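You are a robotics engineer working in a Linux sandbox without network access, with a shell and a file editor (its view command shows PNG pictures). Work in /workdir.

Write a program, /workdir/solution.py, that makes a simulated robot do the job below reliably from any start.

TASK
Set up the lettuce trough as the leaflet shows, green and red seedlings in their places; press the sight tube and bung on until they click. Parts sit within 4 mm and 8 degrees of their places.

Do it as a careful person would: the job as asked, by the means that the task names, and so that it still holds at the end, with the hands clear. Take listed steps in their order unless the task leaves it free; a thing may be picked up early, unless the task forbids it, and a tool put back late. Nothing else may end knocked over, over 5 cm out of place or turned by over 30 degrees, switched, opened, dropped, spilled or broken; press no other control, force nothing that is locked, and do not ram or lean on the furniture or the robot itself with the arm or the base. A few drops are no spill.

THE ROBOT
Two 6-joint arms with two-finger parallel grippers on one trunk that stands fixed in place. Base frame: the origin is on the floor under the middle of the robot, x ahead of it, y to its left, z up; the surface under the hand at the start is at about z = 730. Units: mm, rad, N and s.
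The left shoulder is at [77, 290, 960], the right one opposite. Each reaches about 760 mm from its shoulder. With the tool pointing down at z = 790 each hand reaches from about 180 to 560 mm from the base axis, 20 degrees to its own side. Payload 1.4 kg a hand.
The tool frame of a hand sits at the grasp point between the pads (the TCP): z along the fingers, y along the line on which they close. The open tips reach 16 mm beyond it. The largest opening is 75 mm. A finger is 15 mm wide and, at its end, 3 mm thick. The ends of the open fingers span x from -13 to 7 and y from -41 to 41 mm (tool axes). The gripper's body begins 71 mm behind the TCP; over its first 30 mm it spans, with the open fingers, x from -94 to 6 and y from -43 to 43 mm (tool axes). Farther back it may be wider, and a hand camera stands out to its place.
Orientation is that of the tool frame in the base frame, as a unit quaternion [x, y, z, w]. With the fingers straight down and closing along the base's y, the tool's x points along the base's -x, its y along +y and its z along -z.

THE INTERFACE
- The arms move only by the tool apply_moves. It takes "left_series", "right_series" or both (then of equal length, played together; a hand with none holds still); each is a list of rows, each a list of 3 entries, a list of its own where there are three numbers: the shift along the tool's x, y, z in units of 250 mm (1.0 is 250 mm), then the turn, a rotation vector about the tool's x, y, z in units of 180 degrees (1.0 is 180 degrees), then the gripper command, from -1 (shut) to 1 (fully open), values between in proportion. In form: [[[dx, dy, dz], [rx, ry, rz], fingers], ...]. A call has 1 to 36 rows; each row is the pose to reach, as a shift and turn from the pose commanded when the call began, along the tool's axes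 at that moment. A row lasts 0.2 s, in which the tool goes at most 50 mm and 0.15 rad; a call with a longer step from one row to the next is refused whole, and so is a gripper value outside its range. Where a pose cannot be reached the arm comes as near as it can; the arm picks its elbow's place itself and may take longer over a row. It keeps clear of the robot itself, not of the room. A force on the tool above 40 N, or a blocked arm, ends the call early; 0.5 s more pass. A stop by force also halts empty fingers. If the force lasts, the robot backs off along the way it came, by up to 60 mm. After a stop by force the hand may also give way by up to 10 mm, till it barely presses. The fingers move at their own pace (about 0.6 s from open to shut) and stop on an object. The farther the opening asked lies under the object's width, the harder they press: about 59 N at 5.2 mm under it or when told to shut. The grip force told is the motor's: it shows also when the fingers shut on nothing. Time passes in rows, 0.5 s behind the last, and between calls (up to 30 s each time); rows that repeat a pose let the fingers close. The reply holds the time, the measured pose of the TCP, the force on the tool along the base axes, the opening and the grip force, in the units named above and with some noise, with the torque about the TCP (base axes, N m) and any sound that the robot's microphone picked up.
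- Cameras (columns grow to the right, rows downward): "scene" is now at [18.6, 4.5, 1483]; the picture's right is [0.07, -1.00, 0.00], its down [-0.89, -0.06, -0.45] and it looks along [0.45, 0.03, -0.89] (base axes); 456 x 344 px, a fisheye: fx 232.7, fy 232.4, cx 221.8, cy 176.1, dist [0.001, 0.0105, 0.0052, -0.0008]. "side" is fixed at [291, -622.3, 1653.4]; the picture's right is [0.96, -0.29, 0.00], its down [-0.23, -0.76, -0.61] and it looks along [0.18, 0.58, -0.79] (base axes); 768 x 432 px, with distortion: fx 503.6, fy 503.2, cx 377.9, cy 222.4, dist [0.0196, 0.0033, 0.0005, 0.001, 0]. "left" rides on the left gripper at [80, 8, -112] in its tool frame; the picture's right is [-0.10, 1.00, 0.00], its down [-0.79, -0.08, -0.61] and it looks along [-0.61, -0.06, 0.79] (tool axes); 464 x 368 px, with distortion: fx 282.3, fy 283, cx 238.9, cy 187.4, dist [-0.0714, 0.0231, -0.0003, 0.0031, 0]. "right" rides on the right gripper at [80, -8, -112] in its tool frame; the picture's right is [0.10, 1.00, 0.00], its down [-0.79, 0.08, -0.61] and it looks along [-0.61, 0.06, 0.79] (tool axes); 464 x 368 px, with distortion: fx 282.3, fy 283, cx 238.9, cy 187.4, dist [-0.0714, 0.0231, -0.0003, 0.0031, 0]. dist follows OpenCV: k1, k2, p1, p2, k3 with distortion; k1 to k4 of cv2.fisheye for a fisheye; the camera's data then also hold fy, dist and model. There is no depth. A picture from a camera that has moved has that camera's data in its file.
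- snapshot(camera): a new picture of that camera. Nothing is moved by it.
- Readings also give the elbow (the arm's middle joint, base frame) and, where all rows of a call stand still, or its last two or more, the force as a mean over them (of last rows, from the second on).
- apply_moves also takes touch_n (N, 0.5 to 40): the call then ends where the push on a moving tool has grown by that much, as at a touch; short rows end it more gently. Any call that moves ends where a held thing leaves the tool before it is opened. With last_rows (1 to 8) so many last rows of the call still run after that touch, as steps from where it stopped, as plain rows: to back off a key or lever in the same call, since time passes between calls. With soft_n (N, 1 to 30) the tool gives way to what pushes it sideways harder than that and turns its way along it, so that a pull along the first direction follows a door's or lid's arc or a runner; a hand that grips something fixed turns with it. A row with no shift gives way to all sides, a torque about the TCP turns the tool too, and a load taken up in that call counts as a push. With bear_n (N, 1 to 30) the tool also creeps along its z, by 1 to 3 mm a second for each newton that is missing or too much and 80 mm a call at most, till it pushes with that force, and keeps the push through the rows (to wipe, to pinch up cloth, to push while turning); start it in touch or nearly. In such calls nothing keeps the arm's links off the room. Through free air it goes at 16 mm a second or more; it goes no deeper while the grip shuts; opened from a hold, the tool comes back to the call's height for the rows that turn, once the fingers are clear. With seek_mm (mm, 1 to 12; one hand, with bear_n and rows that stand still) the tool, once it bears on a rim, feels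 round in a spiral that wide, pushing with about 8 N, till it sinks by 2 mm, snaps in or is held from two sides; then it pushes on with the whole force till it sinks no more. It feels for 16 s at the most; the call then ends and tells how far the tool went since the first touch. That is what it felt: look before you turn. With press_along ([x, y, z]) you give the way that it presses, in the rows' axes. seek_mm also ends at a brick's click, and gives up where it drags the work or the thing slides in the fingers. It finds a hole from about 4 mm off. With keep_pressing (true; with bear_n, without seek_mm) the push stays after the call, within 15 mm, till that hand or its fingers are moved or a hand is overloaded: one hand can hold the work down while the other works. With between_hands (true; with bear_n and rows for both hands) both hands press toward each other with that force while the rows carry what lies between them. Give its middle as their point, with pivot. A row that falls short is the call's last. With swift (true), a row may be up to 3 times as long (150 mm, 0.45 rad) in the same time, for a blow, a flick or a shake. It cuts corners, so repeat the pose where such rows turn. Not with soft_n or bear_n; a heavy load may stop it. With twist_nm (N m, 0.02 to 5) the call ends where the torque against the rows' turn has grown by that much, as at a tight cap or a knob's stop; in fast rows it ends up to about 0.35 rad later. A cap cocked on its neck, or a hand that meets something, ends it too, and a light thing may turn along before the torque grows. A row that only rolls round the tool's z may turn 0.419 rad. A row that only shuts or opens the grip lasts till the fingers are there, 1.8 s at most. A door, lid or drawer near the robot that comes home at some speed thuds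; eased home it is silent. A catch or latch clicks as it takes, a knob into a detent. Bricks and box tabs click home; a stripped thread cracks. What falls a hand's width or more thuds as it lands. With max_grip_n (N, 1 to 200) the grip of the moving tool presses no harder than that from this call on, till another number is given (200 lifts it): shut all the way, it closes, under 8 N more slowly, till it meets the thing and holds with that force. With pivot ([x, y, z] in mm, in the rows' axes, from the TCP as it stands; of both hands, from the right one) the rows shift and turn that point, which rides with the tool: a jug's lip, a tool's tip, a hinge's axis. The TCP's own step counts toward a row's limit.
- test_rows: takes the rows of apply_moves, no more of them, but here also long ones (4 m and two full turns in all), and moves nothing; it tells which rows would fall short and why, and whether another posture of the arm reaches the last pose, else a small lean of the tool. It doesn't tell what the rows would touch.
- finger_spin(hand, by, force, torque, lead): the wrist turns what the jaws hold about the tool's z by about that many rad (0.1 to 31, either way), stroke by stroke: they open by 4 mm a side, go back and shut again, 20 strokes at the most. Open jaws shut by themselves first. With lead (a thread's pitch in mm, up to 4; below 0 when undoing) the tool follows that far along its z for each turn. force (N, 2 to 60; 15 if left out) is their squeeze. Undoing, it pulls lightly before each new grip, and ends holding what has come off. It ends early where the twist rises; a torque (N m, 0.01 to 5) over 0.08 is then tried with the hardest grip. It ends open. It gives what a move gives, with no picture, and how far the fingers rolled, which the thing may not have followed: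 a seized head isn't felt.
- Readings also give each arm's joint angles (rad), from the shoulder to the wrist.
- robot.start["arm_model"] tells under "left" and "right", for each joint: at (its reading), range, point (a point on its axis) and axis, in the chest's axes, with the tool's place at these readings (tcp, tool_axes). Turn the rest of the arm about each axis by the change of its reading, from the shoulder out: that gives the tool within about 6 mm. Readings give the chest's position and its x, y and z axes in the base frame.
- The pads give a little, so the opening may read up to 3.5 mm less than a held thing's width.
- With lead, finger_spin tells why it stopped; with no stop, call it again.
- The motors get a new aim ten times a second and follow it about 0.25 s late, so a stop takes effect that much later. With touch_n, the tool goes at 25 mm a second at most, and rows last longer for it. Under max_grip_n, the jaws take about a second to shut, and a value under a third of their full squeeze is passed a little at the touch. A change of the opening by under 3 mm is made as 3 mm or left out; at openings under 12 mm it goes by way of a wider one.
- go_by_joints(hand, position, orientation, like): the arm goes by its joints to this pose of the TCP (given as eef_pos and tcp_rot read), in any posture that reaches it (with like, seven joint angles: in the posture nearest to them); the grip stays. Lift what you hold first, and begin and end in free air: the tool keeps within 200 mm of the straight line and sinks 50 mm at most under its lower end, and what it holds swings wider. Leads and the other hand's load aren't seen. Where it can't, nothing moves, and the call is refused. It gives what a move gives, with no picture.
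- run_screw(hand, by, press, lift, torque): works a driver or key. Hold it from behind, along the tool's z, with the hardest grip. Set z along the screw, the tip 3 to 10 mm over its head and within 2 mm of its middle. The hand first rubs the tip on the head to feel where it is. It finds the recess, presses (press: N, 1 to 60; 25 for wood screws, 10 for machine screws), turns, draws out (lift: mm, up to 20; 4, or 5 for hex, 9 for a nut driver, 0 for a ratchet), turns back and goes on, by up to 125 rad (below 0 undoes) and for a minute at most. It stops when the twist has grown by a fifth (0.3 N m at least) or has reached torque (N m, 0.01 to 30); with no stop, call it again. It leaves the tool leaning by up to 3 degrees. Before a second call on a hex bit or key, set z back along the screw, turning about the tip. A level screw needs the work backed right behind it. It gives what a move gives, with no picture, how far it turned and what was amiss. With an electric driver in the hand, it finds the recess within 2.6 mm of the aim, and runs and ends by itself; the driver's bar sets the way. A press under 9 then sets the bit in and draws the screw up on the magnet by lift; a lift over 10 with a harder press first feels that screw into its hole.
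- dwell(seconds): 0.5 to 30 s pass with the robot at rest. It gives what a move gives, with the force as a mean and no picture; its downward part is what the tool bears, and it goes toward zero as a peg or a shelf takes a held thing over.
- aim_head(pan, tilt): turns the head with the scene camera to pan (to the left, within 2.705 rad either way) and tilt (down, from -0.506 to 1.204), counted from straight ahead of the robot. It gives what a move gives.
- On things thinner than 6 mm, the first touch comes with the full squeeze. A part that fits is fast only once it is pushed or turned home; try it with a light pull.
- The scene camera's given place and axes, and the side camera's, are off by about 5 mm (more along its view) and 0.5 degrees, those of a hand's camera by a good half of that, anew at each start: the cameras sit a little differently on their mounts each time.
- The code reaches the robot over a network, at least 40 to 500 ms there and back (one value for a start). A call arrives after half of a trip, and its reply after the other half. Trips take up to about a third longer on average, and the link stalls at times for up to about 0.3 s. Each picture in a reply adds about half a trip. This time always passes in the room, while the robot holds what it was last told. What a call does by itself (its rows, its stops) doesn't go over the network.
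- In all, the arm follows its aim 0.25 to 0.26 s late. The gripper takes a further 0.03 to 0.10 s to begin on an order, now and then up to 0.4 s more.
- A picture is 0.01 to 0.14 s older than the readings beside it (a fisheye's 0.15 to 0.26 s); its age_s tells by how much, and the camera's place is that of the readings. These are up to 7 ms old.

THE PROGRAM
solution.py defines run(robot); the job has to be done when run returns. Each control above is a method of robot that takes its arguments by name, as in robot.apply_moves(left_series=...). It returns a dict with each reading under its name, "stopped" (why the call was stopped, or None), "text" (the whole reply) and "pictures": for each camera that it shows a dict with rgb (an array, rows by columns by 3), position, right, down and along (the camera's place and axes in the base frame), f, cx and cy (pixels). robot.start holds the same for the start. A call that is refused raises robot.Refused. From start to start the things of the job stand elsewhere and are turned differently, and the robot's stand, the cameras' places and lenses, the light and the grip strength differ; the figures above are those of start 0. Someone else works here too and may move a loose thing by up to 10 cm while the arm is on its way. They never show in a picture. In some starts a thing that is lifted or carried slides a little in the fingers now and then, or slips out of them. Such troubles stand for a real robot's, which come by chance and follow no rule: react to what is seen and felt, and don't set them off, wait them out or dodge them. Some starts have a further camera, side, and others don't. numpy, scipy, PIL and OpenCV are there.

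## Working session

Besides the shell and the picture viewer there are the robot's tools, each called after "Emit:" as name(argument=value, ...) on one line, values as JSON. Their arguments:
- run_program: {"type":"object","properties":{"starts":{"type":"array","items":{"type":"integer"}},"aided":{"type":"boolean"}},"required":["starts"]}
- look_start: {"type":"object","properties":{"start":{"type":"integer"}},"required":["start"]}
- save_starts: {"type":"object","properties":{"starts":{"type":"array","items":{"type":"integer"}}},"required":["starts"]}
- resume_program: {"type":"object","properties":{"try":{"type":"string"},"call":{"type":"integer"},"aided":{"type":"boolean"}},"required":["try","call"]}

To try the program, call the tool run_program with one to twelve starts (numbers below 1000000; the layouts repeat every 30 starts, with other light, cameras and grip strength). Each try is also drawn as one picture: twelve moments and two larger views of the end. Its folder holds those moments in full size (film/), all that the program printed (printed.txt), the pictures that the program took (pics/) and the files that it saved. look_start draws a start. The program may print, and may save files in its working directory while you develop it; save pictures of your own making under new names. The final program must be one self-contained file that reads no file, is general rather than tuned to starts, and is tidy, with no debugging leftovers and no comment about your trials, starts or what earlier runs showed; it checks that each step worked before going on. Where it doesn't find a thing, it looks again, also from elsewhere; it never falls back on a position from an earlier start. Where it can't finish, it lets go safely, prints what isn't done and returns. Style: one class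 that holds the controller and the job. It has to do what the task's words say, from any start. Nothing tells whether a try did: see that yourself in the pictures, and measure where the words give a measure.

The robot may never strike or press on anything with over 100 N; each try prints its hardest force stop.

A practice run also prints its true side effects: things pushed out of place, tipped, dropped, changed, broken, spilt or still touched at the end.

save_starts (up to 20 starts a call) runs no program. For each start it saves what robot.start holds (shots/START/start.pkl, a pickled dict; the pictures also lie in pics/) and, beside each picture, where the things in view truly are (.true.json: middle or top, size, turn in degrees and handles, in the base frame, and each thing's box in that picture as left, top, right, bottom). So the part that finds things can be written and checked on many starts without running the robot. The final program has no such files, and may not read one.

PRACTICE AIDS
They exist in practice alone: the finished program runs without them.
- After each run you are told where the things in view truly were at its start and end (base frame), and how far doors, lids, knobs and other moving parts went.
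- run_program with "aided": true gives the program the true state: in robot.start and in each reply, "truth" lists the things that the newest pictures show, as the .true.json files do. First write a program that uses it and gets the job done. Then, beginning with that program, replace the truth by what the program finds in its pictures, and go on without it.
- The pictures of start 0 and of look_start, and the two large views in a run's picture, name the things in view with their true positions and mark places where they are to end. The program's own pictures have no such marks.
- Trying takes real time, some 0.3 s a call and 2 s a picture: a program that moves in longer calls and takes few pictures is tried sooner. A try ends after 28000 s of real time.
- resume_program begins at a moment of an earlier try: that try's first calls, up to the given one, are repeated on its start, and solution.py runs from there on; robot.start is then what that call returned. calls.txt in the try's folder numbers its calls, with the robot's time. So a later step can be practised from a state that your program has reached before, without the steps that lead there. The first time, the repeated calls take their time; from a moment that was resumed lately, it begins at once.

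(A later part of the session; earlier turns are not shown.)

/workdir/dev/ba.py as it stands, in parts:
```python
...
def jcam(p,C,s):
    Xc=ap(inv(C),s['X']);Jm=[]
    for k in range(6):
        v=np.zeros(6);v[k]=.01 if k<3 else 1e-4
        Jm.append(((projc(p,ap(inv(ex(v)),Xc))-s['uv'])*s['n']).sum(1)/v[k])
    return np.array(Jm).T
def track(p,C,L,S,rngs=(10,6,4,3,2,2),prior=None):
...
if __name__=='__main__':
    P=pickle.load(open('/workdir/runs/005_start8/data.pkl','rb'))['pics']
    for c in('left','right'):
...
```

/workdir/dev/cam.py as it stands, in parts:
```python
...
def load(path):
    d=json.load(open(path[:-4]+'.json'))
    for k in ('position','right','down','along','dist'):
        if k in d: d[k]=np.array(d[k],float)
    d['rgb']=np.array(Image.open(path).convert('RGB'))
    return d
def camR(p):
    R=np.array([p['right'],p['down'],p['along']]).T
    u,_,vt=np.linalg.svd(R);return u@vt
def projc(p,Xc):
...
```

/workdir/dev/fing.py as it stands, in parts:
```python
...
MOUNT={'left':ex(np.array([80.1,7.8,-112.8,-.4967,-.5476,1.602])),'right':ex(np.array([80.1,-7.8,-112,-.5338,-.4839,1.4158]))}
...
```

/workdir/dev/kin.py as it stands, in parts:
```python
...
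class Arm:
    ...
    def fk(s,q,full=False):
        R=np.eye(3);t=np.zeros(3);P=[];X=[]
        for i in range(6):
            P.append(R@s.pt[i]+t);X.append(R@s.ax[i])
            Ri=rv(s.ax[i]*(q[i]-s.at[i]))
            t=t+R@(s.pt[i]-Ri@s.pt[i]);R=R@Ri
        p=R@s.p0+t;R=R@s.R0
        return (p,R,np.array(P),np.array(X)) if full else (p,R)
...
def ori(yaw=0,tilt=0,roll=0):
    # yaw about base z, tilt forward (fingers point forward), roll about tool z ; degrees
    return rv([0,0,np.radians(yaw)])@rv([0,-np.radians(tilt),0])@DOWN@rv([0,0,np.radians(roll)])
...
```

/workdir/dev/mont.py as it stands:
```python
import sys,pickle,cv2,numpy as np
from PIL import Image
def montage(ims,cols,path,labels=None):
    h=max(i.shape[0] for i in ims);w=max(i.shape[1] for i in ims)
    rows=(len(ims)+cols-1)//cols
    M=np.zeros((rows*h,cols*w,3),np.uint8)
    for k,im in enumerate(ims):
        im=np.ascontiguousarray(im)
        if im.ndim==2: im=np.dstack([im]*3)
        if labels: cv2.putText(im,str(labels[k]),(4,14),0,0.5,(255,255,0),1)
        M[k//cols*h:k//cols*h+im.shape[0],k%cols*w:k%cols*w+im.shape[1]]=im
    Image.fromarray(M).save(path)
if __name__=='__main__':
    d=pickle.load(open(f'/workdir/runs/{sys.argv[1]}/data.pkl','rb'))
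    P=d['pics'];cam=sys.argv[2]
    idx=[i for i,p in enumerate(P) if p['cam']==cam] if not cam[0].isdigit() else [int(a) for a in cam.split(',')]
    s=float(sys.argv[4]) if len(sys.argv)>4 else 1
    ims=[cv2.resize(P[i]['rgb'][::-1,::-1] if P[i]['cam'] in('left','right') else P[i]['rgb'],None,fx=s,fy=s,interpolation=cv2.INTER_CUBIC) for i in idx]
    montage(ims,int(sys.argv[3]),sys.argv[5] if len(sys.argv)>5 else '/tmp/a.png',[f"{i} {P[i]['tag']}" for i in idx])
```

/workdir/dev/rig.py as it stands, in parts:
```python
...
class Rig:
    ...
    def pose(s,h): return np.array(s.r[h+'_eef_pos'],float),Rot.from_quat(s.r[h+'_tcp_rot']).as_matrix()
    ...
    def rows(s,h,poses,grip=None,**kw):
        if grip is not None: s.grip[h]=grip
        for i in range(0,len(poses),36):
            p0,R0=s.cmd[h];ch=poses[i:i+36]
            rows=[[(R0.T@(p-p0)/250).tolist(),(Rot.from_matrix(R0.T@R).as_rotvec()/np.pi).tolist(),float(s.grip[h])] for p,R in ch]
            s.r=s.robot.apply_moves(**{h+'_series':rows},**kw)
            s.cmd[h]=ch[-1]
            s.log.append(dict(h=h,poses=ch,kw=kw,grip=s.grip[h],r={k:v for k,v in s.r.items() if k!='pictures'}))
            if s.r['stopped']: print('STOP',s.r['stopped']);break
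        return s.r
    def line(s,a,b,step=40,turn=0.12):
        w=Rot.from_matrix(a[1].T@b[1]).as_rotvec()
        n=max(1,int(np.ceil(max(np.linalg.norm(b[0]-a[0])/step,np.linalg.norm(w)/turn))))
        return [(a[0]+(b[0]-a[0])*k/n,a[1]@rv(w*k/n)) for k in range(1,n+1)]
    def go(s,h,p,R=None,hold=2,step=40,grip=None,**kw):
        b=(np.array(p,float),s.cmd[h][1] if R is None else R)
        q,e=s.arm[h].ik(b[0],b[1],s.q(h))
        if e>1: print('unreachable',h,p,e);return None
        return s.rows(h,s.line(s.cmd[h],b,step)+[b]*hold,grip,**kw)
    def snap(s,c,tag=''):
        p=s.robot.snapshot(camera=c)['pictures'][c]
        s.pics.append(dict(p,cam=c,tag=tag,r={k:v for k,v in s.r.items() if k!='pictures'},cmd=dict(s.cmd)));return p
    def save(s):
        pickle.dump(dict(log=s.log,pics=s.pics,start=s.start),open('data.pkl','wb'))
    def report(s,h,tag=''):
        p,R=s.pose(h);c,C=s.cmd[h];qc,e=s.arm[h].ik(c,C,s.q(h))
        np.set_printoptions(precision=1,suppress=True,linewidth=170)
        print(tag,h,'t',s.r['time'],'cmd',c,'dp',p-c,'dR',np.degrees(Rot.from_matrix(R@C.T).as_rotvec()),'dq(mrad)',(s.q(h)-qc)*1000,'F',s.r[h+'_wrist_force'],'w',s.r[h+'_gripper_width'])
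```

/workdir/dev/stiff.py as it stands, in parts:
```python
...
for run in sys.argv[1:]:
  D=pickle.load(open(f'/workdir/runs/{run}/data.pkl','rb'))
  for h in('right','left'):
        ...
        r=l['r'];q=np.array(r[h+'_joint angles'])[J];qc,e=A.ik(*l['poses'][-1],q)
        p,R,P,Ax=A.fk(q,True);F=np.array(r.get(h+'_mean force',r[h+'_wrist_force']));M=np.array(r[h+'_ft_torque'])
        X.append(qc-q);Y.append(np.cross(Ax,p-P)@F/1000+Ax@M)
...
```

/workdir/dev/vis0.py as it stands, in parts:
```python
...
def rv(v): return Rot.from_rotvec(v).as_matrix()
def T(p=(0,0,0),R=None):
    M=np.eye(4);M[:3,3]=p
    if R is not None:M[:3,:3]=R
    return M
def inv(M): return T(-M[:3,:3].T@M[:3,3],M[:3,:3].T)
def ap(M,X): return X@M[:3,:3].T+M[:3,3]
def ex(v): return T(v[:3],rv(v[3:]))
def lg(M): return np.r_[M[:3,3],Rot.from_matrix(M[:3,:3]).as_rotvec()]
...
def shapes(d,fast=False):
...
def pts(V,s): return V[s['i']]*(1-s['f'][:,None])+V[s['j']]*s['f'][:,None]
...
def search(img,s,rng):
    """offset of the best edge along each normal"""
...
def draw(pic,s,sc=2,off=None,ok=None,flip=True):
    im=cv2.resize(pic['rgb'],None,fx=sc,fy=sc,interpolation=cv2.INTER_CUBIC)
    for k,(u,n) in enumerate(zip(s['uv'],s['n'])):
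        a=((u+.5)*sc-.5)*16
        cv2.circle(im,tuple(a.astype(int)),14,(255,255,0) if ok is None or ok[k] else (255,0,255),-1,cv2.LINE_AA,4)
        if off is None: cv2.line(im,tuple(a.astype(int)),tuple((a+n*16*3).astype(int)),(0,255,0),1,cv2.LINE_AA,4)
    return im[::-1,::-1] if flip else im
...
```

```bash
cd /workdir/dev; cat > fing2.py <<'E'
from fing import *
# right hand; y counted from each pad's face
A=np.array([[-30,27,-68],[7.4,26,-63],[7,26.7,-53.5],[7,8.2,-13],[7.2,2.8,14.5],[6.8,.3,14.8],[-.5,0,12.5],[-12,0,5.8],[-27,0,-18],[-40,0,-40]])
B=np.array([[-38,0,-36],[-27,0,-18],[-12,0,5.8],[-.5,0,12.5],[6.8,-.3,14.8],[7.2,-2.8,14.5],[8,-6.3,-15],[8,-21.5,-51],[7,-23.7,-57],[6.5,-23.7,-71]])
Cc=np.array([[5.5,35.5,-68],[5.5,33.5,-63.5],[5.5,10,-63.5]])
V0=np.vstack([A,B,Cc]);sg=np.r_[np.ones(10),-np.ones(13)]
I=np.r_[0:9,10:19,20:22]
data=[]
for p in P: data.append((dict(p,rgb=p['rgb']),p['cam'],float(p['tag'][1:]),(3,p['cam'])))
for run,st in(('005_start8',8),):
    for p in pickle.load(open(f'/workdir/runs/{run}/data.pkl','rb'))['pics'][2::3]:
        if p['cam']!='side': data.append((p,p['cam'],75,(st,p['cam'])))
for s in range(40):
    st=pickle.load(open(f'/workdir/shots/{s}/start.pkl','rb'))
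    for h in('left','right'): data.append((st['pictures'][h],h,st[h+'_gripper_width'],(s,h)))
keys=sorted(set(d[3] for d in data));m={k:np.zeros(6) for k in keys};V=V0.copy()
def place(V,h,w):
    X=V+np.outer(sg,[0,w/2,0]);return X*[1,-1,1] if h=='left' else X
def samp(p,h,w,k):
    C=MOUNT[h]@ex(m[k]);X=place(V,h,w);U=projc(p,ap(inv(C),X));i=[];f=[]
    for a in I:
        if w<70 and a in(0,20,21) or w<50 and a in(8,10) or w<10 and a in(5,6,7,11,12,13): continue
        n=max(1,int(np.linalg.norm(U[a+1]-U[a])/4));i+=[a]*n;f+=list((np.arange(n)+.5)/n)
    s=dict(i=np.array(i),j=np.array(i)+1,f=np.array(f));s['X']=pts(X,s);s['uv']=projc(p,ap(inv(C),s['X']))
    t=U[s['j']]-U[s['i']];s['n']=np.c_[t[:,1],-t[:,0]]/np.linalg.norm(t,axis=1)[:,None]*(-1 if h=='right' else 1);s['cue']=np.tile(DARK,(len(i),1));return s,C
from ba import jcam
for rng in(12,12,8,8,6,5,4,3,3,2,2,2):
    n=V.size+6*len(keys);blocks=[]
    for p,h,w,k in data:
        s,C=samp(p,h,w,k);off,q=search(p['rgb'].astype(np.float32),s,rng);Jc=jcam(p,C,s)
        G=-Jc[:,:3]@C[:3,:3].T*([1,-1,1] if h=='left' else 1);Jv=np.zeros((len(off),len(V),3));r_=np.arange(len(off))
        Jv[r_,s['i']]+=G*(1-s['f'][:,None]);Jv[r_,s['j']]+=G*s['f'][:,None]
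        blocks.append((np.r_[np.arange(V.size),V.size+6*keys.index(k)+np.arange(6)],np.c_[Jv.reshape(len(off),-1),Jc],off,np.clip(q/.15,0,1)*(q>.04)))
    sdv=np.full(V.shape,1.5 if rng<7 else .01);sdv[6:14,1]=.02
    sd=np.r_[sdv.ravel(),np.tile([2,2,2,.005,.005,.005],len(keys))];x0=np.r_[(V-V0).ravel(),np.concatenate([m[k] for k in keys])];x=np.zeros(n)
    for it in range(5):
        H=np.diag(1/sd**2);b=-x0/sd**2;rs=[]
        for idx,Jm,off,w0 in blocks:
            r=off-Jm@x[idx];w=w0/(1+(r/(rng*(.35 if it else 1)))**2)**2/2
            H[np.ix_(idx,idx)]+=Jm.T@(Jm*w[:,None]);b[idx]+=Jm.T@(w*off);rs.append(r[w0>.5])
        x=np.linalg.solve(H,b)
    V+=x[:V.size].reshape(V.shape)
    for j,k in enumerate(keys): m[k]+=x[V.size+6*j:][:6]
    print(rng,np.median(np.abs(np.concatenate(rs))),len(np.concatenate(rs)))
print(V.round(1).tolist())
for h in('left','right'):
    M=np.array([m[k] for k in keys if k[1]==h])*[1,1,1,1e3,1e3,1e3];print(h,M.mean(0),M.std(0),np.abs(M).max(0));print(m[(8,h)]*[1,1,1,1e3,1e3,1e3])
montage([draw(p,samp(p,h,w,k)[0],1.5)[:360] for p,h,w,k in [data[i] for i in(0,2,4,5,8,30)]],2,'/tmp/a.png')
E
python3 fing2.py
```

```text
12 0.6365068631007413 18219
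12 0.6145352657506282 18693
8 0.540841344335259 18155
8 0.5250165943964306 18103
6 0.1740281068027027 17700
5 0.15371931553019133 17418
4 0.1425799044551842 17255
3 0.13256245783509082 17177
3 0.12342029687074918 17671
2 0.11487648349752241 17388
2 0.1138099786857963 17309
2 0.11405088768852081 17286
[[-30.0, 23.5, -64.0], [7.4, 24.3, -63.5], [6.2, 25.5, -54.6], [6.8, 7.4, -12.9], [6.6, 2.8, 14.1], [6.2, 0.2, 14.5], [-3.4, -0.0, 14.0], [-12.9, 0.0, 5.0], [-28.2, 0.0, -17.1], [-42.3, -0.0, -38.5], [-38.1, -0.0, -36.0], [-27.7, -0.0, -17.4], [-13.9, 0.0, 5.2], [-3.5, 0.0, 14.8], [6.4, -0.0, 14.4], [6.4, -2.6, 14.2], [7.1, -7.1, -13.5], [7.0, -22.2, -49.6], [7.0, -22.9, -54.4], [5.9, -23.7, -71.0], [5.5, 35.8, -67.7], [6.6, 33.2, -64.7], [6.8, 10.2, -64.7]]
left [-0.3 -0.2 -0.1  0.4  0.3  0. ] [1.7 1.9 2.9 2.4 2.  2.1] [4.3 4.7 7.5 6.1 4.7 4.4]
[-2.2  1.9 -2.5 -3.4  4.3 -4. ]
right [ 0.  -0.1 -0.6 -0.1  0.4 -0.1] [1.6 1.7 2.7 2.2 1.9 2.5] [4.  4.  8.5 5.7 6.4 5.9]
[ 2.2  0.9  0.  -1.2  0.5  3.9]
```

View /tmp/a.png

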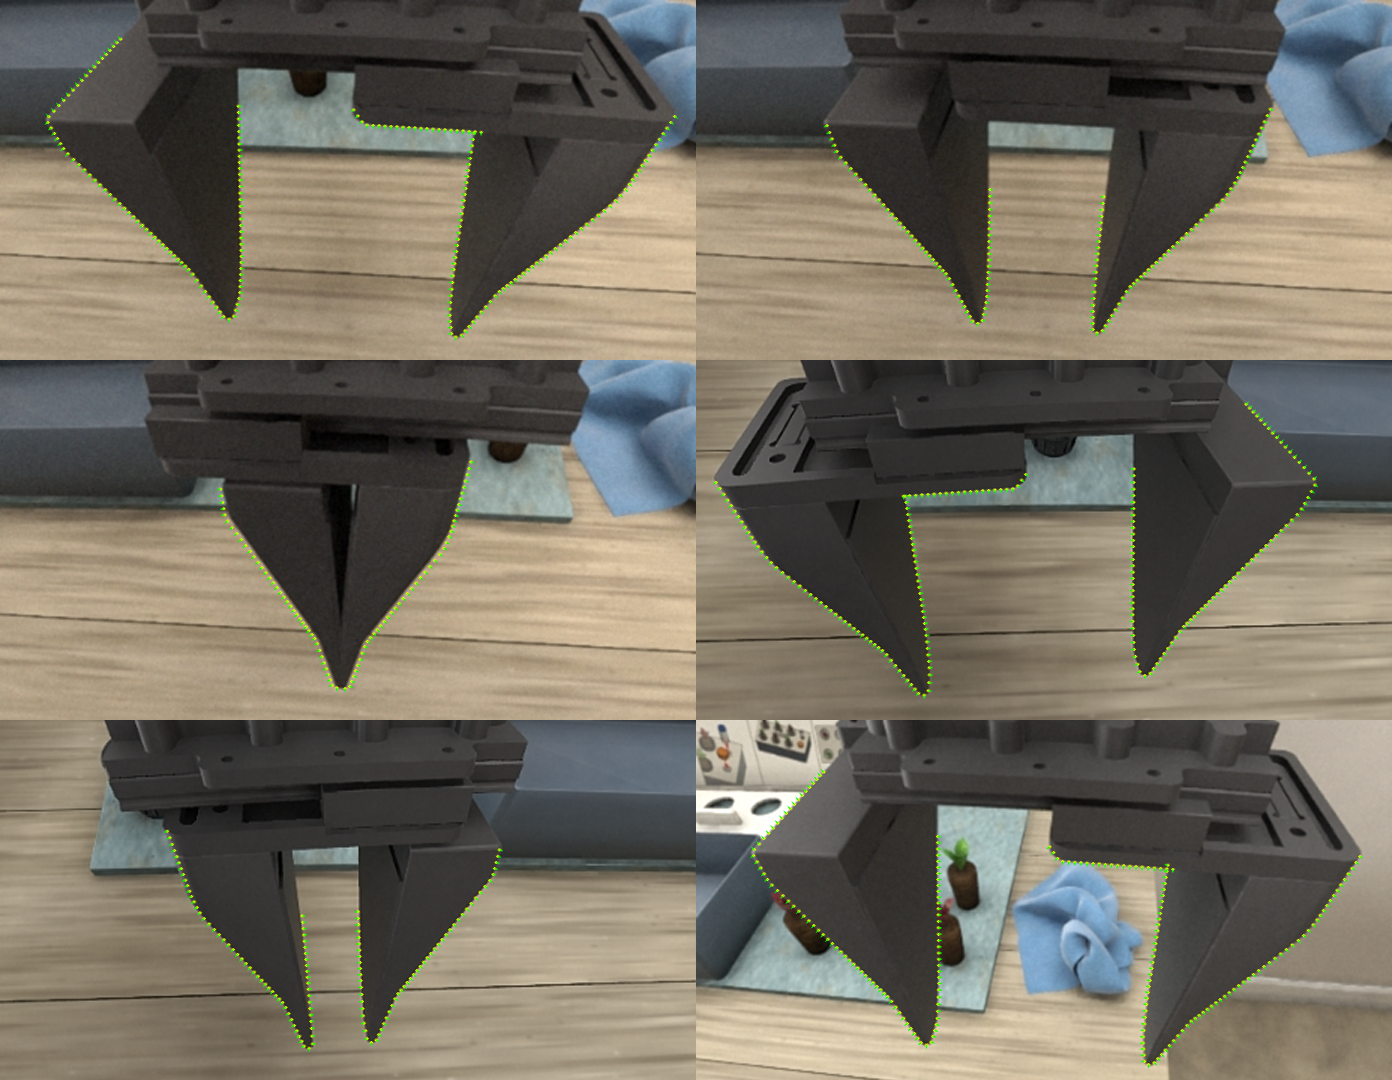

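```bash
cd /workdir/dev; cat > col.py <<'E'
from ba import *
import json,glob
np.set_printoptions(precision=2,suppress=True,linewidth=170)
_,_,L0,d=pickle.load(open('ba1.pkl','rb'));S=shapes(d)
def truth(s):
    th={}
    for f in glob.glob(f'/workdir/shots/{s}/pics/*.true.json'):
        for t in json.load(open(f))['things']: th[(t['name'],tuple(t['centre']))]=t
    return list(th.values())
def lay(s):
    th=truth(s);tr=[t for t in th if t['name']=='lettuce trough'][0]
    A=np.array([t['centre'][:2] for t in th if t['name']=='net cup']).mean(0)-np.array([t['centre'][:2] for t in th if 'seedling' in t['name']]).mean(0)
    M=T([*tr['centre'][:2],739],rv([0,0,np.arctan2(-A[0],A[1])]))@inv(T([488,30,739]))
    return [(k,M@m) for k,m in L0],M
if __name__=='__main__':
  probes={'mat':[[x,y,739] for x in(600,700,730) for y in(-380,-330,-160,230,380,430)],'lid':[[x,y,749] for x in (660,730) for y in(170,100,-40,-80)],'trough':[[x,y,742] for x in(490,520) for y in(-30,30,100)],'wall':[[565,y,780] for y in(-30,30,100)],
  'cup':[[x,y,750] for x in(465,545) for y in(265,340,415)],'plug':[[x,y,765] for x in(465,545) for y in(-205,-280,-355)],'red':[[465,-205,800],[545,-205,800],[465,-355,800]],'green':[[465,-280,800],[545,-280,800],[545,-355,800]],'bung':[[645,300,757]],'cap':[[645,-280,783]],'float':[[645,-205,755]],'stem':[[645,-205,800]],'wood':[[x,y,735] for x in(300,350) for y in(-100,0,100)]}
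  for cam in('scene','side'):
    R={k:[] for k in probes};mats=[]
    for s in range(40):
        st=pickle.load(open(f'/workdir/shots/{s}/start.pkl','rb'));p=st['pictures'][cam];L,M=lay(s)
        if st['left_eef_pos'][1]<300 or st['right_eef_pos'][1]>-300: continue
        C,sc=track(p,T(p['position'],camR(p)),L,S,(5,4,3,2,2))
        v={}
        for k,X in probes.items():
            u=projc(p,ap(inv(C)@M,np.array(X,float))).astype(np.float32)
            v[k]=np.log(np.median(cv2.remap(p['rgb'].astype(np.float32),u[None,:,0],u[None,:,1],1)[0],0)+8)
        for k in v:
            e=v[k]-v['mat'];R[k].append([e.mean(),e[0]-e[1],e[2]-e[1]])
        mats.append(np.exp(v['mat'])-8)
    print(cam,len(mats),'mat',np.min(mats,0),np.max(mats,0))
    for k in R: print('%7s'%k,np.median(R[k],0),np.percentile(R[k],8,0),np.percentile(R[k],92,0))
P=pickle.load(open('/workdir/runs/006_start3/data.pkl','rb'))['pics']
for p in P:
    h=p['cam'];r=p['r'];print(h,p['position'],r[h+'_eef_pos'],r[h+'_joint angles'],lg(inv(T(r[h+'_eef_pos'],Rot.from_quat(r[h+'_tcp_rot']).as_matrix()))@T(p['position'],camR(p)))[:3])
E
python3 col.py
```

```text
scene 22 mat [57.3  63.14 57.87] [131.95 156.3  154.81]
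    mat [0. 0. 0.] [0. 0. 0.] [0. 0. 0.]
    lid [ 0.46  0.15 -0.04] [ 0.43  0.13 -0.04] [ 0.49  0.17 -0.01]
 trough [-0.27  0.04  0.11] [-0.34  0.02  0.09] [-0.19  0.06  0.13]
   wall [-0.67  0.01  0.13] [-0.82 -0.02  0.11] [-0.52  0.03  0.17]
    cup [-1.24  0.09  0.02] [-1.36  0.03 -0.01] [-1.05  0.11  0.06]
   plug [-1.13  0.38 -0.31] [-1.25  0.36 -0.34] [-0.91  0.4  -0.26]
    red [-1.12  0.67 -0.09] [-1.38  0.57 -0.13] [-0.89  0.73 -0.04]
  green [-0.79 -0.17 -0.7 ] [-0.96 -0.2  -0.77] [-0.54 -0.12 -0.61]
   bung [-0.18  0.59 -0.97] [-0.24  0.56 -1.09] [-0.09  0.63 -0.84]
    cap [-0.18 -0.28  0.49] [-0.28 -0.32  0.45] [-0.1  -0.25  0.53]
  float [ 0.35  0.16 -0.05] [ 0.22  0.13 -0.06] [ 0.49  0.18 -0.02]
   stem [-0.12  0.38 -0.01] [-0.19  0.33 -0.02] [-0.06  0.47  0.01]
   wood [ 0.09  0.2  -0.14] [ 0.02  0.19 -0.15] [ 0.17  0.22 -0.11]
side 22 mat [81.75 88.81 83.28] [156.94 184.83 194.99]
    mat [0. 0. 0.] [0. 0. 0.] [0. 0. 0.]
    lid [ 0.41  0.15 -0.04] [ 0.39  0.13 -0.05] [ 0.46  0.17 -0.02]
 trough [-0.27  0.04  0.1 ] [-0.36  0.02  0.09] [-0.2   0.05  0.11]
   wall [-0.65  0.01  0.12] [-0.81 -0.01  0.04] [-0.3   0.06  0.13]
    cup [-1.18  0.1   0.02] [-1.53  0.06  0.  ] [-0.58  0.12  0.04]
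   plug [-1.16  0.38 -0.3 ] [-1.33  0.36 -0.35] [-1.07  0.4  -0.26]
    red [-1.38  0.76 -0.06] [-1.53  0.61 -0.12] [-1.18  0.82 -0.01]
  green [-1.18 -0.3  -0.95] [-1.41 -0.34 -1.06] [-1.05 -0.26 -0.83]
   bung [-0.09  0.54 -0.75] [-0.27  0.44 -1.  ] [ 0.16  0.6  -0.41]
    cap [-0.17 -0.29  0.5 ] [-0.24 -0.34  0.46] [-0.08 -0.21  0.53]
  float [ 0.36  0.16 -0.06] [ 0.28  0.14 -0.07] [ 0.43  0.19 -0.05]
   stem [-0.64  1.   -0.08] [-0.8   0.78 -0.11] [-0.39  1.08 -0.04]
   wood [ 0.05  0.19 -0.14] [-0.27  0.17 -0.15] [ 0.11  0.21 -0.08]
right [ 203.5 -260.6  988.9] [249.7, -254.0, 859.1] [0.171, 0.267, 0.0, 2.115, 1.035, 1.536, 0.166] [  79.92   -8.07 -112.13]
right [ 203.5 -259.8  988.9] [249.4, -253.4, 858.9] [0.175, 0.267, 0.0, 2.115, 1.035, 1.536, 0.168] [  79.7    -7.74 -112.41]
right [ 203.4 -259.5  988.7] [249.4, -253.2, 858.8] [0.175, 0.267, 0.0, 2.117, 1.033, 1.536, 0.171] [  79.74   -8.14 -112.27]
right [ 203.2 -259.2  988.4] [249.3, -252.6, 858.7] [0.175, 0.265, 0.0, 2.119, 1.031, 1.532, 0.171] [  79.58   -7.82 -112.24]
right [ 203.2 -259.2  988.4] [249.2, -252.6, 858.7] [0.175, 0.265, 0.0, 2.119, 1.033, 1.532, 0.171] [  79.71   -7.82 -112.1 ]
left [205.8 305.4 986.3] [254.8, 297.3, 856.8] [0.005, 0.255, 0.0, 2.133, 1.009, 1.564, 0.01] [  80.      8.   -113.02]
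left [205.7 305.8 986.3] [254.7, 297.5, 856.8] [0.005, 0.255, 0.0, 2.133, 1.009, 1.564, 0.009] [  80.01    8.07 -113.02]
left [205.6 305.7 986.3] [254.6, 297.4, 856.8] [0.005, 0.253, 0.0, 2.133, 1.009, 1.564, 0.009] [  80.01    8.07 -113.02]
left [205.6 305.6 986.1] [254.4, 297.6, 856.7] [0.005, 0.253, 0.0, 2.135, 1.011, 1.564, 0.007] [  79.82    7.4  -112.98]
left [205.5 305.7 986.1] [254.3, 297.6, 856.7] [0.005, 0.253, 0.0, 2.135, 1.011, 1.564, 0.007] [  80.04    7.5  -112.82]
```

```bash
cd /workdir && cat > solution.py <<'E'
import sys
sys.path.insert(0,'/workdir/dev')
from rig import *
def run(robot):
    t0=time.time()
    g=Rig(robot)
    np.set_printoptions(precision=1,suppress=True,linewidth=190)
    K=np.array([80,80,80,10,10,10.])
    for h,p,y,t in(('right',[690,-350,800],0,40),('left',[600,215,800],-10,30)):
        A=g.arm[h]
        g.go(h,[p[0]-100,p[1],900],ori(y,t),grip=-1);g.snap('side')
        g.go(h,[p[0],p[1],880],ori(y,t))
        if h=='right': p=[660,-370,800]
        else: p=[640,230,800]
        g.go(h,[p[0],p[1],860],ori(y,t));g.go(h,p,ori(y,t));g.snap('side')
        g.go(h,[p[0],p[1],738],ori(y,t),step=8);g.report(h)
        q0=g.q(h);pp,R,P,X=A.fk(q0,True);tip=pp+R@[4,0,15]
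        Jv=np.cross(X,tip-P)/1000
        print('J',Jv[:,2]*1000)
        for F in(0,2,4,6,8,10,12,8,4,0):
            q=q0+Jv@[0,0,-F]/K
            g.rows(h,g.line(g.cmd[h],A.fk(q),15,.05)+[A.fk(q)]*4)
            print(h,F,'dq',(q-g.q(h))*1000,'moved',(g.q(h)-q0)*1000,g.pose(h)[0]-pp,g.r.get(h+'_mean force'),g.r[h+'_ft_torque'],g.r['stopped'])
            if g.r['stopped']: print(g.r['text']);break
            if F in(0,12): g.snap(h,str(F))
        g.go(h,[p[0],p[1],870],ori(y,t));g.report(h)
        g.go(h,[250,450 if h=='left' else -450,980],ori(0,0),grip=1);g.report(h)
    g.save();print(time.time()-t0,g.r['time'])
E
```

```text
(no output)
```

Emit:
run_program(starts=[8])

```text
start 8: the program ran to its end; ended at 66 s after 39 calls; force stops 0; side effects: none; picture: runs/008_start8/film.png
truly, at the start (base frame, mm): lettuce trough middle [488.0, 30.0, 773.0], turned -90.0 degrees; level float middle [645.0, -205.0, 783.0], turned -90.0 degrees; trough lid middle [662.0, 30.0, 755.0], turned -90.0 degrees; net cup middle [465.0, 265.0, 761.0], turned -90.0 degrees; green lettuce seedling middle [465.0, -280.0, 777.0], turned -90.0 degrees; net cup middle [465.0, 340.0, 761.0], turned -90.0 degrees; red lettuce seedling middle [465.0, -205.0, 777.0], turned -40.0 degrees; net cup middle [465.0, 415.0, 761.0], turned -90.0 degrees; green lettuce seedling middle [545.0, -280.0, 777.0], turned 10.0 degrees; net cup middle [545.0, 265.0, 761.0], turned -90.0 degrees; red lettuce seedling middle [465.0, -355.0, 777.0], turned 60.0 degrees; net cup middle [545.0, 340.0, 761.0], turned -90.0 degrees; green lettuce seedling middle [545.0, -355.0, 777.0], turned 110.0 degrees; net cup middle [545.0, 415.0, 761.0], turned -90.0 degrees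; red lettuce seedling middle [545.0, -205.0, 777.0], turned 160.0 degrees; sight tube middle [645.0, -280.0, 762.0], turned -90.0 degrees
truly, at the end (base frame, mm): lettuce trough middle [488.0, 30.0, 773.0], turned -90.0 degrees; level float middle [645.0, -205.0, 783.0], turned -90.0 degrees; trough lid middle [662.0, 30.0, 755.0], turned -90.0 degrees; net cup middle [465.0, 265.0, 761.0], turned -90.0 degrees; green lettuce seedling middle [465.0, -280.0, 777.0], turned -90.0 degrees; net cup middle [465.0, 340.0, 761.0], turned -90.0 degrees; red lettuce seedling middle [465.0, -205.0, 777.0], turned -40.0 degrees; net cup middle [465.0, 415.0, 761.0], turned -90.0 degrees; green lettuce seedling middle [545.0, -280.0, 777.0], turned 10.0 degrees; net cup middle [545.0, 265.0, 761.0], turned -90.0 degrees; red lettuce seedling middle [465.0, -355.0, 777.0], turned 60.0 degrees; net cup middle [545.0, 340.0, 761.0], turned -90.0 degrees; green lettuce seedling middle [546.0, -354.0, 777.0], turned 111.0 degrees; net cup middle [545.0, 415.0, 761.0], turned -90.0 degrees; red lettuce seedling middle [545.0, -205.0, 777.0], turned 160.0 degrees; sight tube middle [645.0, -280.0, 762.0], turned -90.0 degrees
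.9, -333.1, 1077.0]
right joints allow a turn about the tool's z of: [2.094, -1.92]
chest position: [-0.3, 0.1, 960.1]
chest axes: [[1.0, 0.0, 0.0002], [0.0, 1.0, -0.0001], [-0.0002, 0.0001, 1.0]]
head pan, tilt: [0.157, 0.965]
stops so far: 1
stopped in row 6 (right hand): the arm was blocked (hand on something outside); the commanded pose is now the measured one
 right t 27.1 cmd [ 660. -370.  870.] dp [13.9 -0.9 68.4] dR [ -1.8 -14.9  -0.3] dq(mrad) [   0.8 -203.6  244.7 -303.7    3.     7.3] F [-0.8, 0.6, -1.6] w 0.0
 right t 30.4 cmd [ 250. -450.  980.] dp [  7.7  -1.8 -31.1] dR [ -2.2 -17.1   0. ] dq(mrad) [ -79.5 -214.2  306.7 -357.9 -148.7  -60.4] F [2.1, -0.1, 0.3] w 74.9
 left t 41.1 cmd [640. 230. 738.] dp [ 5.1 -1.7 17.5] dR [-0.  -1.   0.5] dq(mrad) [  3.6 -25.5 -17.8  24.5   4.8   9.1] F [0.8, 0.0, 0.2] w 0.0
J [  -0.  -573.9 -330.5  -90.5   -2.1   -0. ]
left 0 dq [-1.  0.  2. -2. -2.  0.] moved [ 1.  0. -2.  2.  2.  0.] [ 0.1 -0.3  0.2] [-0.55, 0.0, 0.03] [0.01, -0.01, 0.0] None
left 2 dq [-1.  14.3  3.3 16.1 -1.6  0. ] moved [1. 0. 5. 2. 2. 0.] [-2.2 -0.2 -2.3] [0.66, 0.16, 0.56] [0.01, -0.07, 0.02] None
left 4 dq [-1.  28.7  9.5 34.2 -1.1  0. ] moved [1. 0. 7. 2. 2. 0.] [-2.7 -0.  -2.8] [0.92, 0.08, 3.16] [0.0, 0.03, -0.01] None
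left 6 dq [-1.  43.  15.8 54.3 -0.7  0. ] moved [1. 0. 9. 0. 2. 0.] [-3.2  0.4 -3. ] [1.28, -0.11, 5.21] [0.01, 0.0, 0.03] None
left 8 dq [-1.  55.4 26.1 68.4 -0.3  0. ] moved [1. 2. 7. 4. 2. 0.] [-3.2  0.2 -3.7] [-1.86, 0.19, 6.61] [-0.03, -0.08, 0.03] None
left 10 dq [-1.  69.7 34.3 86.5  0.1  0. ] moved [1. 2. 7. 4. 2. 0.] [-3.6  0.1 -4.2] [-1.66, 0.45, 8.4] [-0.02, -0.03, -0.01] None
left 12 dq [ -1.   84.1  38.6 104.7   0.6   0. ] moved [ 1.  2. 11.  4.  2.  0.] [-4.4  0.1 -4.6] [0.45, -0.05, 10.7] [-0.01, -0.03, -0.01] None
left 8 dq [-1.  54.4 28.1 66.4 -0.3  0. ] moved [1. 3. 5. 6. 2. 0.] [-3.4  0.3 -3.7] [-2.51, 0.09, 7.14] [0.01, -0.05, -0.01] None
left 4 dq [-1.  26.7 12.5 32.2 -1.1  0. ] moved [1. 2. 4. 4. 2. 0.] [-2.5  0.5 -2.9] [-1.96, 0.09, 4.24] [0.02, -0.05, -0.03] None
left 0 dq [-3. -2. -2. -2. -2.  0.] moved [3. 2. 2. 2. 2. 0.] [-1.7 -1.  -1.7] [-0.78, 0.09, 0.22] [-0.02, 0.0, 0.0] None
 left t 62.9 cmd [640. 230. 870.] dp [ 0.1 -1.4 -9.5] dR [0.1 0.2 0.4] dq(mrad) [  3.6   5.   27.6 -29.3   4.8   9.1] F [-0.4, -0.2, -0.6] w 0.0
 left t 66.4 cmd [250. 450. 980.] dp [ 6.2  2.1 -0.1] dR [-0.1 -0.9  0.5] dq(mrad) [ -0.8  13.2 -16.9 -10.  -10.6   8. ] F [2.1, 0.3, 1.0] w 74.9
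84.48914861679077 66.4
```

```bash
cd /workdir; ls; ls dev runs; wc -l dev/*.py solution.py; cat runs/008_start8/printed.txt | tail -80
```

```text
dev
pics
runs
shots
solution.py
start0
dev:
__pycache__
armfit.py
ba.py
ba1.pkl
cam.py
col.py
fing.py
fing2.py
kin.py
mont.py
rig.py
stiff.py
vis0.py

runs:
002_start1
004_start2
005_start8
006_start3
007_start3
008_start8
   36 dev/armfit.py
   90 dev/ba.py
   44 dev/cam.py
   35 dev/col.py
   24 dev/fing.py
   48 dev/fing2.py
   46 dev/kin.py
   19 dev/mont.py
   41 dev/rig.py
   17 dev/stiff.py
  162 dev/vis0.py
   28 solution.py
  590 total
 right t 10.9 cmd [ 660. -370.  738.] dp [ 9.1 -1.2 25. ] dR [-0.6 -1.8 -0.6] dq(mrad) [  2.8 -36.  -17.4  19.8  13.    7.3] F [-1.0, -0.2, 3.6] w 0.0
J [  -0.  -600.1 -363.2 -133.9   -6.4   -0.4]
right 0 dq [-2.  4. -2.  2. -2.  0.] moved [ 2. -4.  2. -2.  2.  0.] [0.9 0.5 2. ] [-1.94, 0.18, 0.63] [-0.01, -0.01, 0.04] None
right 2 dq [-2.  17.   9.1 26.8 -0.7  0.1] moved [ 2. -2.  0.  0.  2.  0.] [0.5 0.4 1.1] [-1.18, 0.28, 1.16] [0.02, -0.08, -0.03] None
right 4 dq [ 0.  30.  18.2 53.6  0.5  0.2] moved [0. 0. 0. 0. 2. 0.] [0.4 0.1 0. ] [1.29, -0.17, 2.95] [0.01, 0.01, -0.03] None
right 6 dq [ 0.  44.  27.2 78.3  1.8  0.3] moved [0. 1. 0. 2. 2. 0.] [-0.2 -0.  -1. ] [-0.67, 0.28, 4.79] [-0.02, -0.06, -0.02] None
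right 8 dq [  0.   57.   37.3 107.1   1.1   0.4] moved [ 0.  3. -1.  0.  4.  0.] [-0.3 -0.4 -1.8] [2.43, -0.46, 8.13] [0.01, 0.0, -0.03] None
right 10 dq [  0.   70.   45.4 130.9   4.4   0.4] moved [0. 5. 0. 3. 2. 0.] [-1.5 -0.4 -3.1] [1.3, -0.15, 9.05] [-0.01, -0.02, -0.01] None
STOP stopped in row 6 (right hand): the arm was blocked (hand on something outside); the commanded pose is now the measured one
right 12 dq [ -2.   92.   52.5 164.7   5.6   0.5] moved [ 2. -2.  2. -4.  2.  0.] [0.6 0.7 1.1] [0.26, 0.05, 12.19] [0.03, -0.01, 0.02] stopped in row 6 (right hand): the arm was blocked (hand on something outside); the commanded pose is now the measured one
time: 24.8
left_eef_pos: [274.8, 449.2, 964.7]
left_tcp_rot: [-0.004, 1.0, 0.0, -0.003]
left_wrist_force: [-0.2, -1.1, 0.0]
left_mean force: [-0.15, 0.02, 0.0]
left_ft_torque: [-0.01, -0.02, 0.01]
left_gripper_width: 74.9
left_grasp_force: 0.0
left_joint angles: [-0.522, 0.108, 0.0, 1.773, 1.265, 1.574, -0.511]
left_elbow: [101.8, 323.9, 1222.0]
right_eef_pos: [669.5, -370.6, 763.9]
right_tcp_rot: [0.003, 0.934, -0.007, 0.358]
right_wrist_force: [-3.1, 0.1, 5.0]
right_mean force: [0.26, 0.05, 12.19]
right_ft_torque: [0.03, -0.01, 0.02]
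right_gripper_width: 0.0
right_grasp_force: 40.0
right_joint angles: [-0.127, 1.112, 0.0, 1.129, 0.169, 1.501, -0.094]
right_elbow: [314.9, -333.1, 1077.0]
right joints allow a turn about the tool's z of: [2.094, -1.92]
chest position: [-0.3, 0.1, 960.1]
chest axes: [[1.0, 0.0, 0.0002], [0.0, 1.0, -0.0001], [-0.0002, 0.0001, 1.0]]
head pan, tilt: [0.157, 0.965]
stops so far: 1
stopped in row 6 (right hand): the arm was blocked (hand on something outside); the commanded pose is now the measured one
 right t 27.1 cmd [ 660. -370.  870.] dp [13.9 -0.9 68.4] dR [ -1.8 -14.9  -0.3] dq(mrad) [   0.8 -203.6  244.7 -303.7    3.     7.3] F [-0.8, 0.6, -1.6] w 0.0
 right t 30.4 cmd [ 250. -450.  980.] dp [  7.7  -1.8 -31.1] dR [ -2.2 -17.1   0. ] dq(mrad) [ -79.5 -214.2  306.7 -357.9 -148.7  -60.4] F [2.1, -0.1, 0.3] w 74.9
 left t 41.1 cmd [640. 230. 738.] dp [ 5.1 -1.7 17.5] dR [-0.  -1.   0.5] dq(mrad) [  3.6 -25.5 -17.8  24.5   4.8   9.1] F [0.8, 0.0, 0.2] w 0.0
J [  -0.  -573.9 -330.5  -90.5   -2.1   -0. ]
left 0 dq [-1.  0.  2. -2. -2.  0.] moved [ 1.  0. -2.  2.  2.  0.] [ 0.1 -0.3  0.2] [-0.55, 0.0, 0.03] [0.01, -0.01, 0.0] None
left 2 dq [-1.  14.3  3.3 16.1 -1.6  0. ] moved [1. 0. 5. 2. 2. 0.] [-2.2 -0.2 -2.3] [0.66, 0.16, 0.56] [0.01, -0.07, 0.02] None
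left 4 dq [-1.  28.7  9.5 34.2 -1.1  0. ] moved [1. 0. 7. 2. 2. 0.] [-2.7 -0.  -2.8] [0.92, 0.08, 3.16] [0.0, 0.03, -0.01] None
left 6 dq [-1.  43.  15.8 54.3 -0.7  0. ] moved [1. 0. 9. 0. 2. 0.] [-3.2  0.4 -3. ] [1.28, -0.11, 5.21] [0.01, 0.0, 0.03] None
left 8 dq [-1.  55.4 26.1 68.4 -0.3  0. ] moved [1. 2. 7. 4. 2. 0.] [-3.2  0.2 -3.7] [-1.86, 0.19, 6.61] [-0.03, -0.08, 0.03] None
left 10 dq [-1.  69.7 34.3 86.5  0.1  0. ] moved [1. 2. 7. 4. 2. 0.] [-3.6  0.1 -4.2] [-1.66, 0.45, 8.4] [-0.02, -0.03, -0.01] None
left 12 dq [ -1.   84.1  38.6 104.7   0.6   0. ] moved [ 1.  2. 11.  4.  2.  0.] [-4.4  0.1 -4.6] [0.45, -0.05, 10.7] [-0.01, -0.03, -0.01] None
left 8 dq [-1.  54.4 28.1 66.4 -0.3  0. ] moved [1. 3. 5. 6. 2. 0.] [-3.4  0.3 -3.7] [-2.51, 0.09, 7.14] [0.01, -0.05, -0.01] None
left 4 dq [-1.  26.7 12.5 32.2 -1.1  0. ] moved [1. 2. 4. 4. 2. 0.] [-2.5  0.5 -2.9] [-1.96, 0.09, 4.24] [0.02, -0.05, -0.03] None
left 0 dq [-3. -2. -2. -2. -2.  0.] moved [3. 2. 2. 2. 2. 0.] [-1.7 -1.  -1.7] [-0.78, 0.09, 0.22] [-0.02, 0.0, 0.0] None
 left t 62.9 cmd [640. 230. 870.] dp [ 0.1 -1.4 -9.5] dR [0.1 0.2 0.4] dq(mrad) [  3.6   5.   27.6 -29.3   4.8   9.1] F [-0.4, -0.2, -0.6] w 0.0
 left t 66.4 cmd [250. 450. 980.] dp [ 6.2  2.1 -0.1] dR [-0.1 -0.9  0.5] dq(mrad) [ -0.8  13.2 -16.9 -10.  -10.6   8. ] F [2.1, 0.3, 1.0] w 74.9
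84.48914861679077 66.4
```

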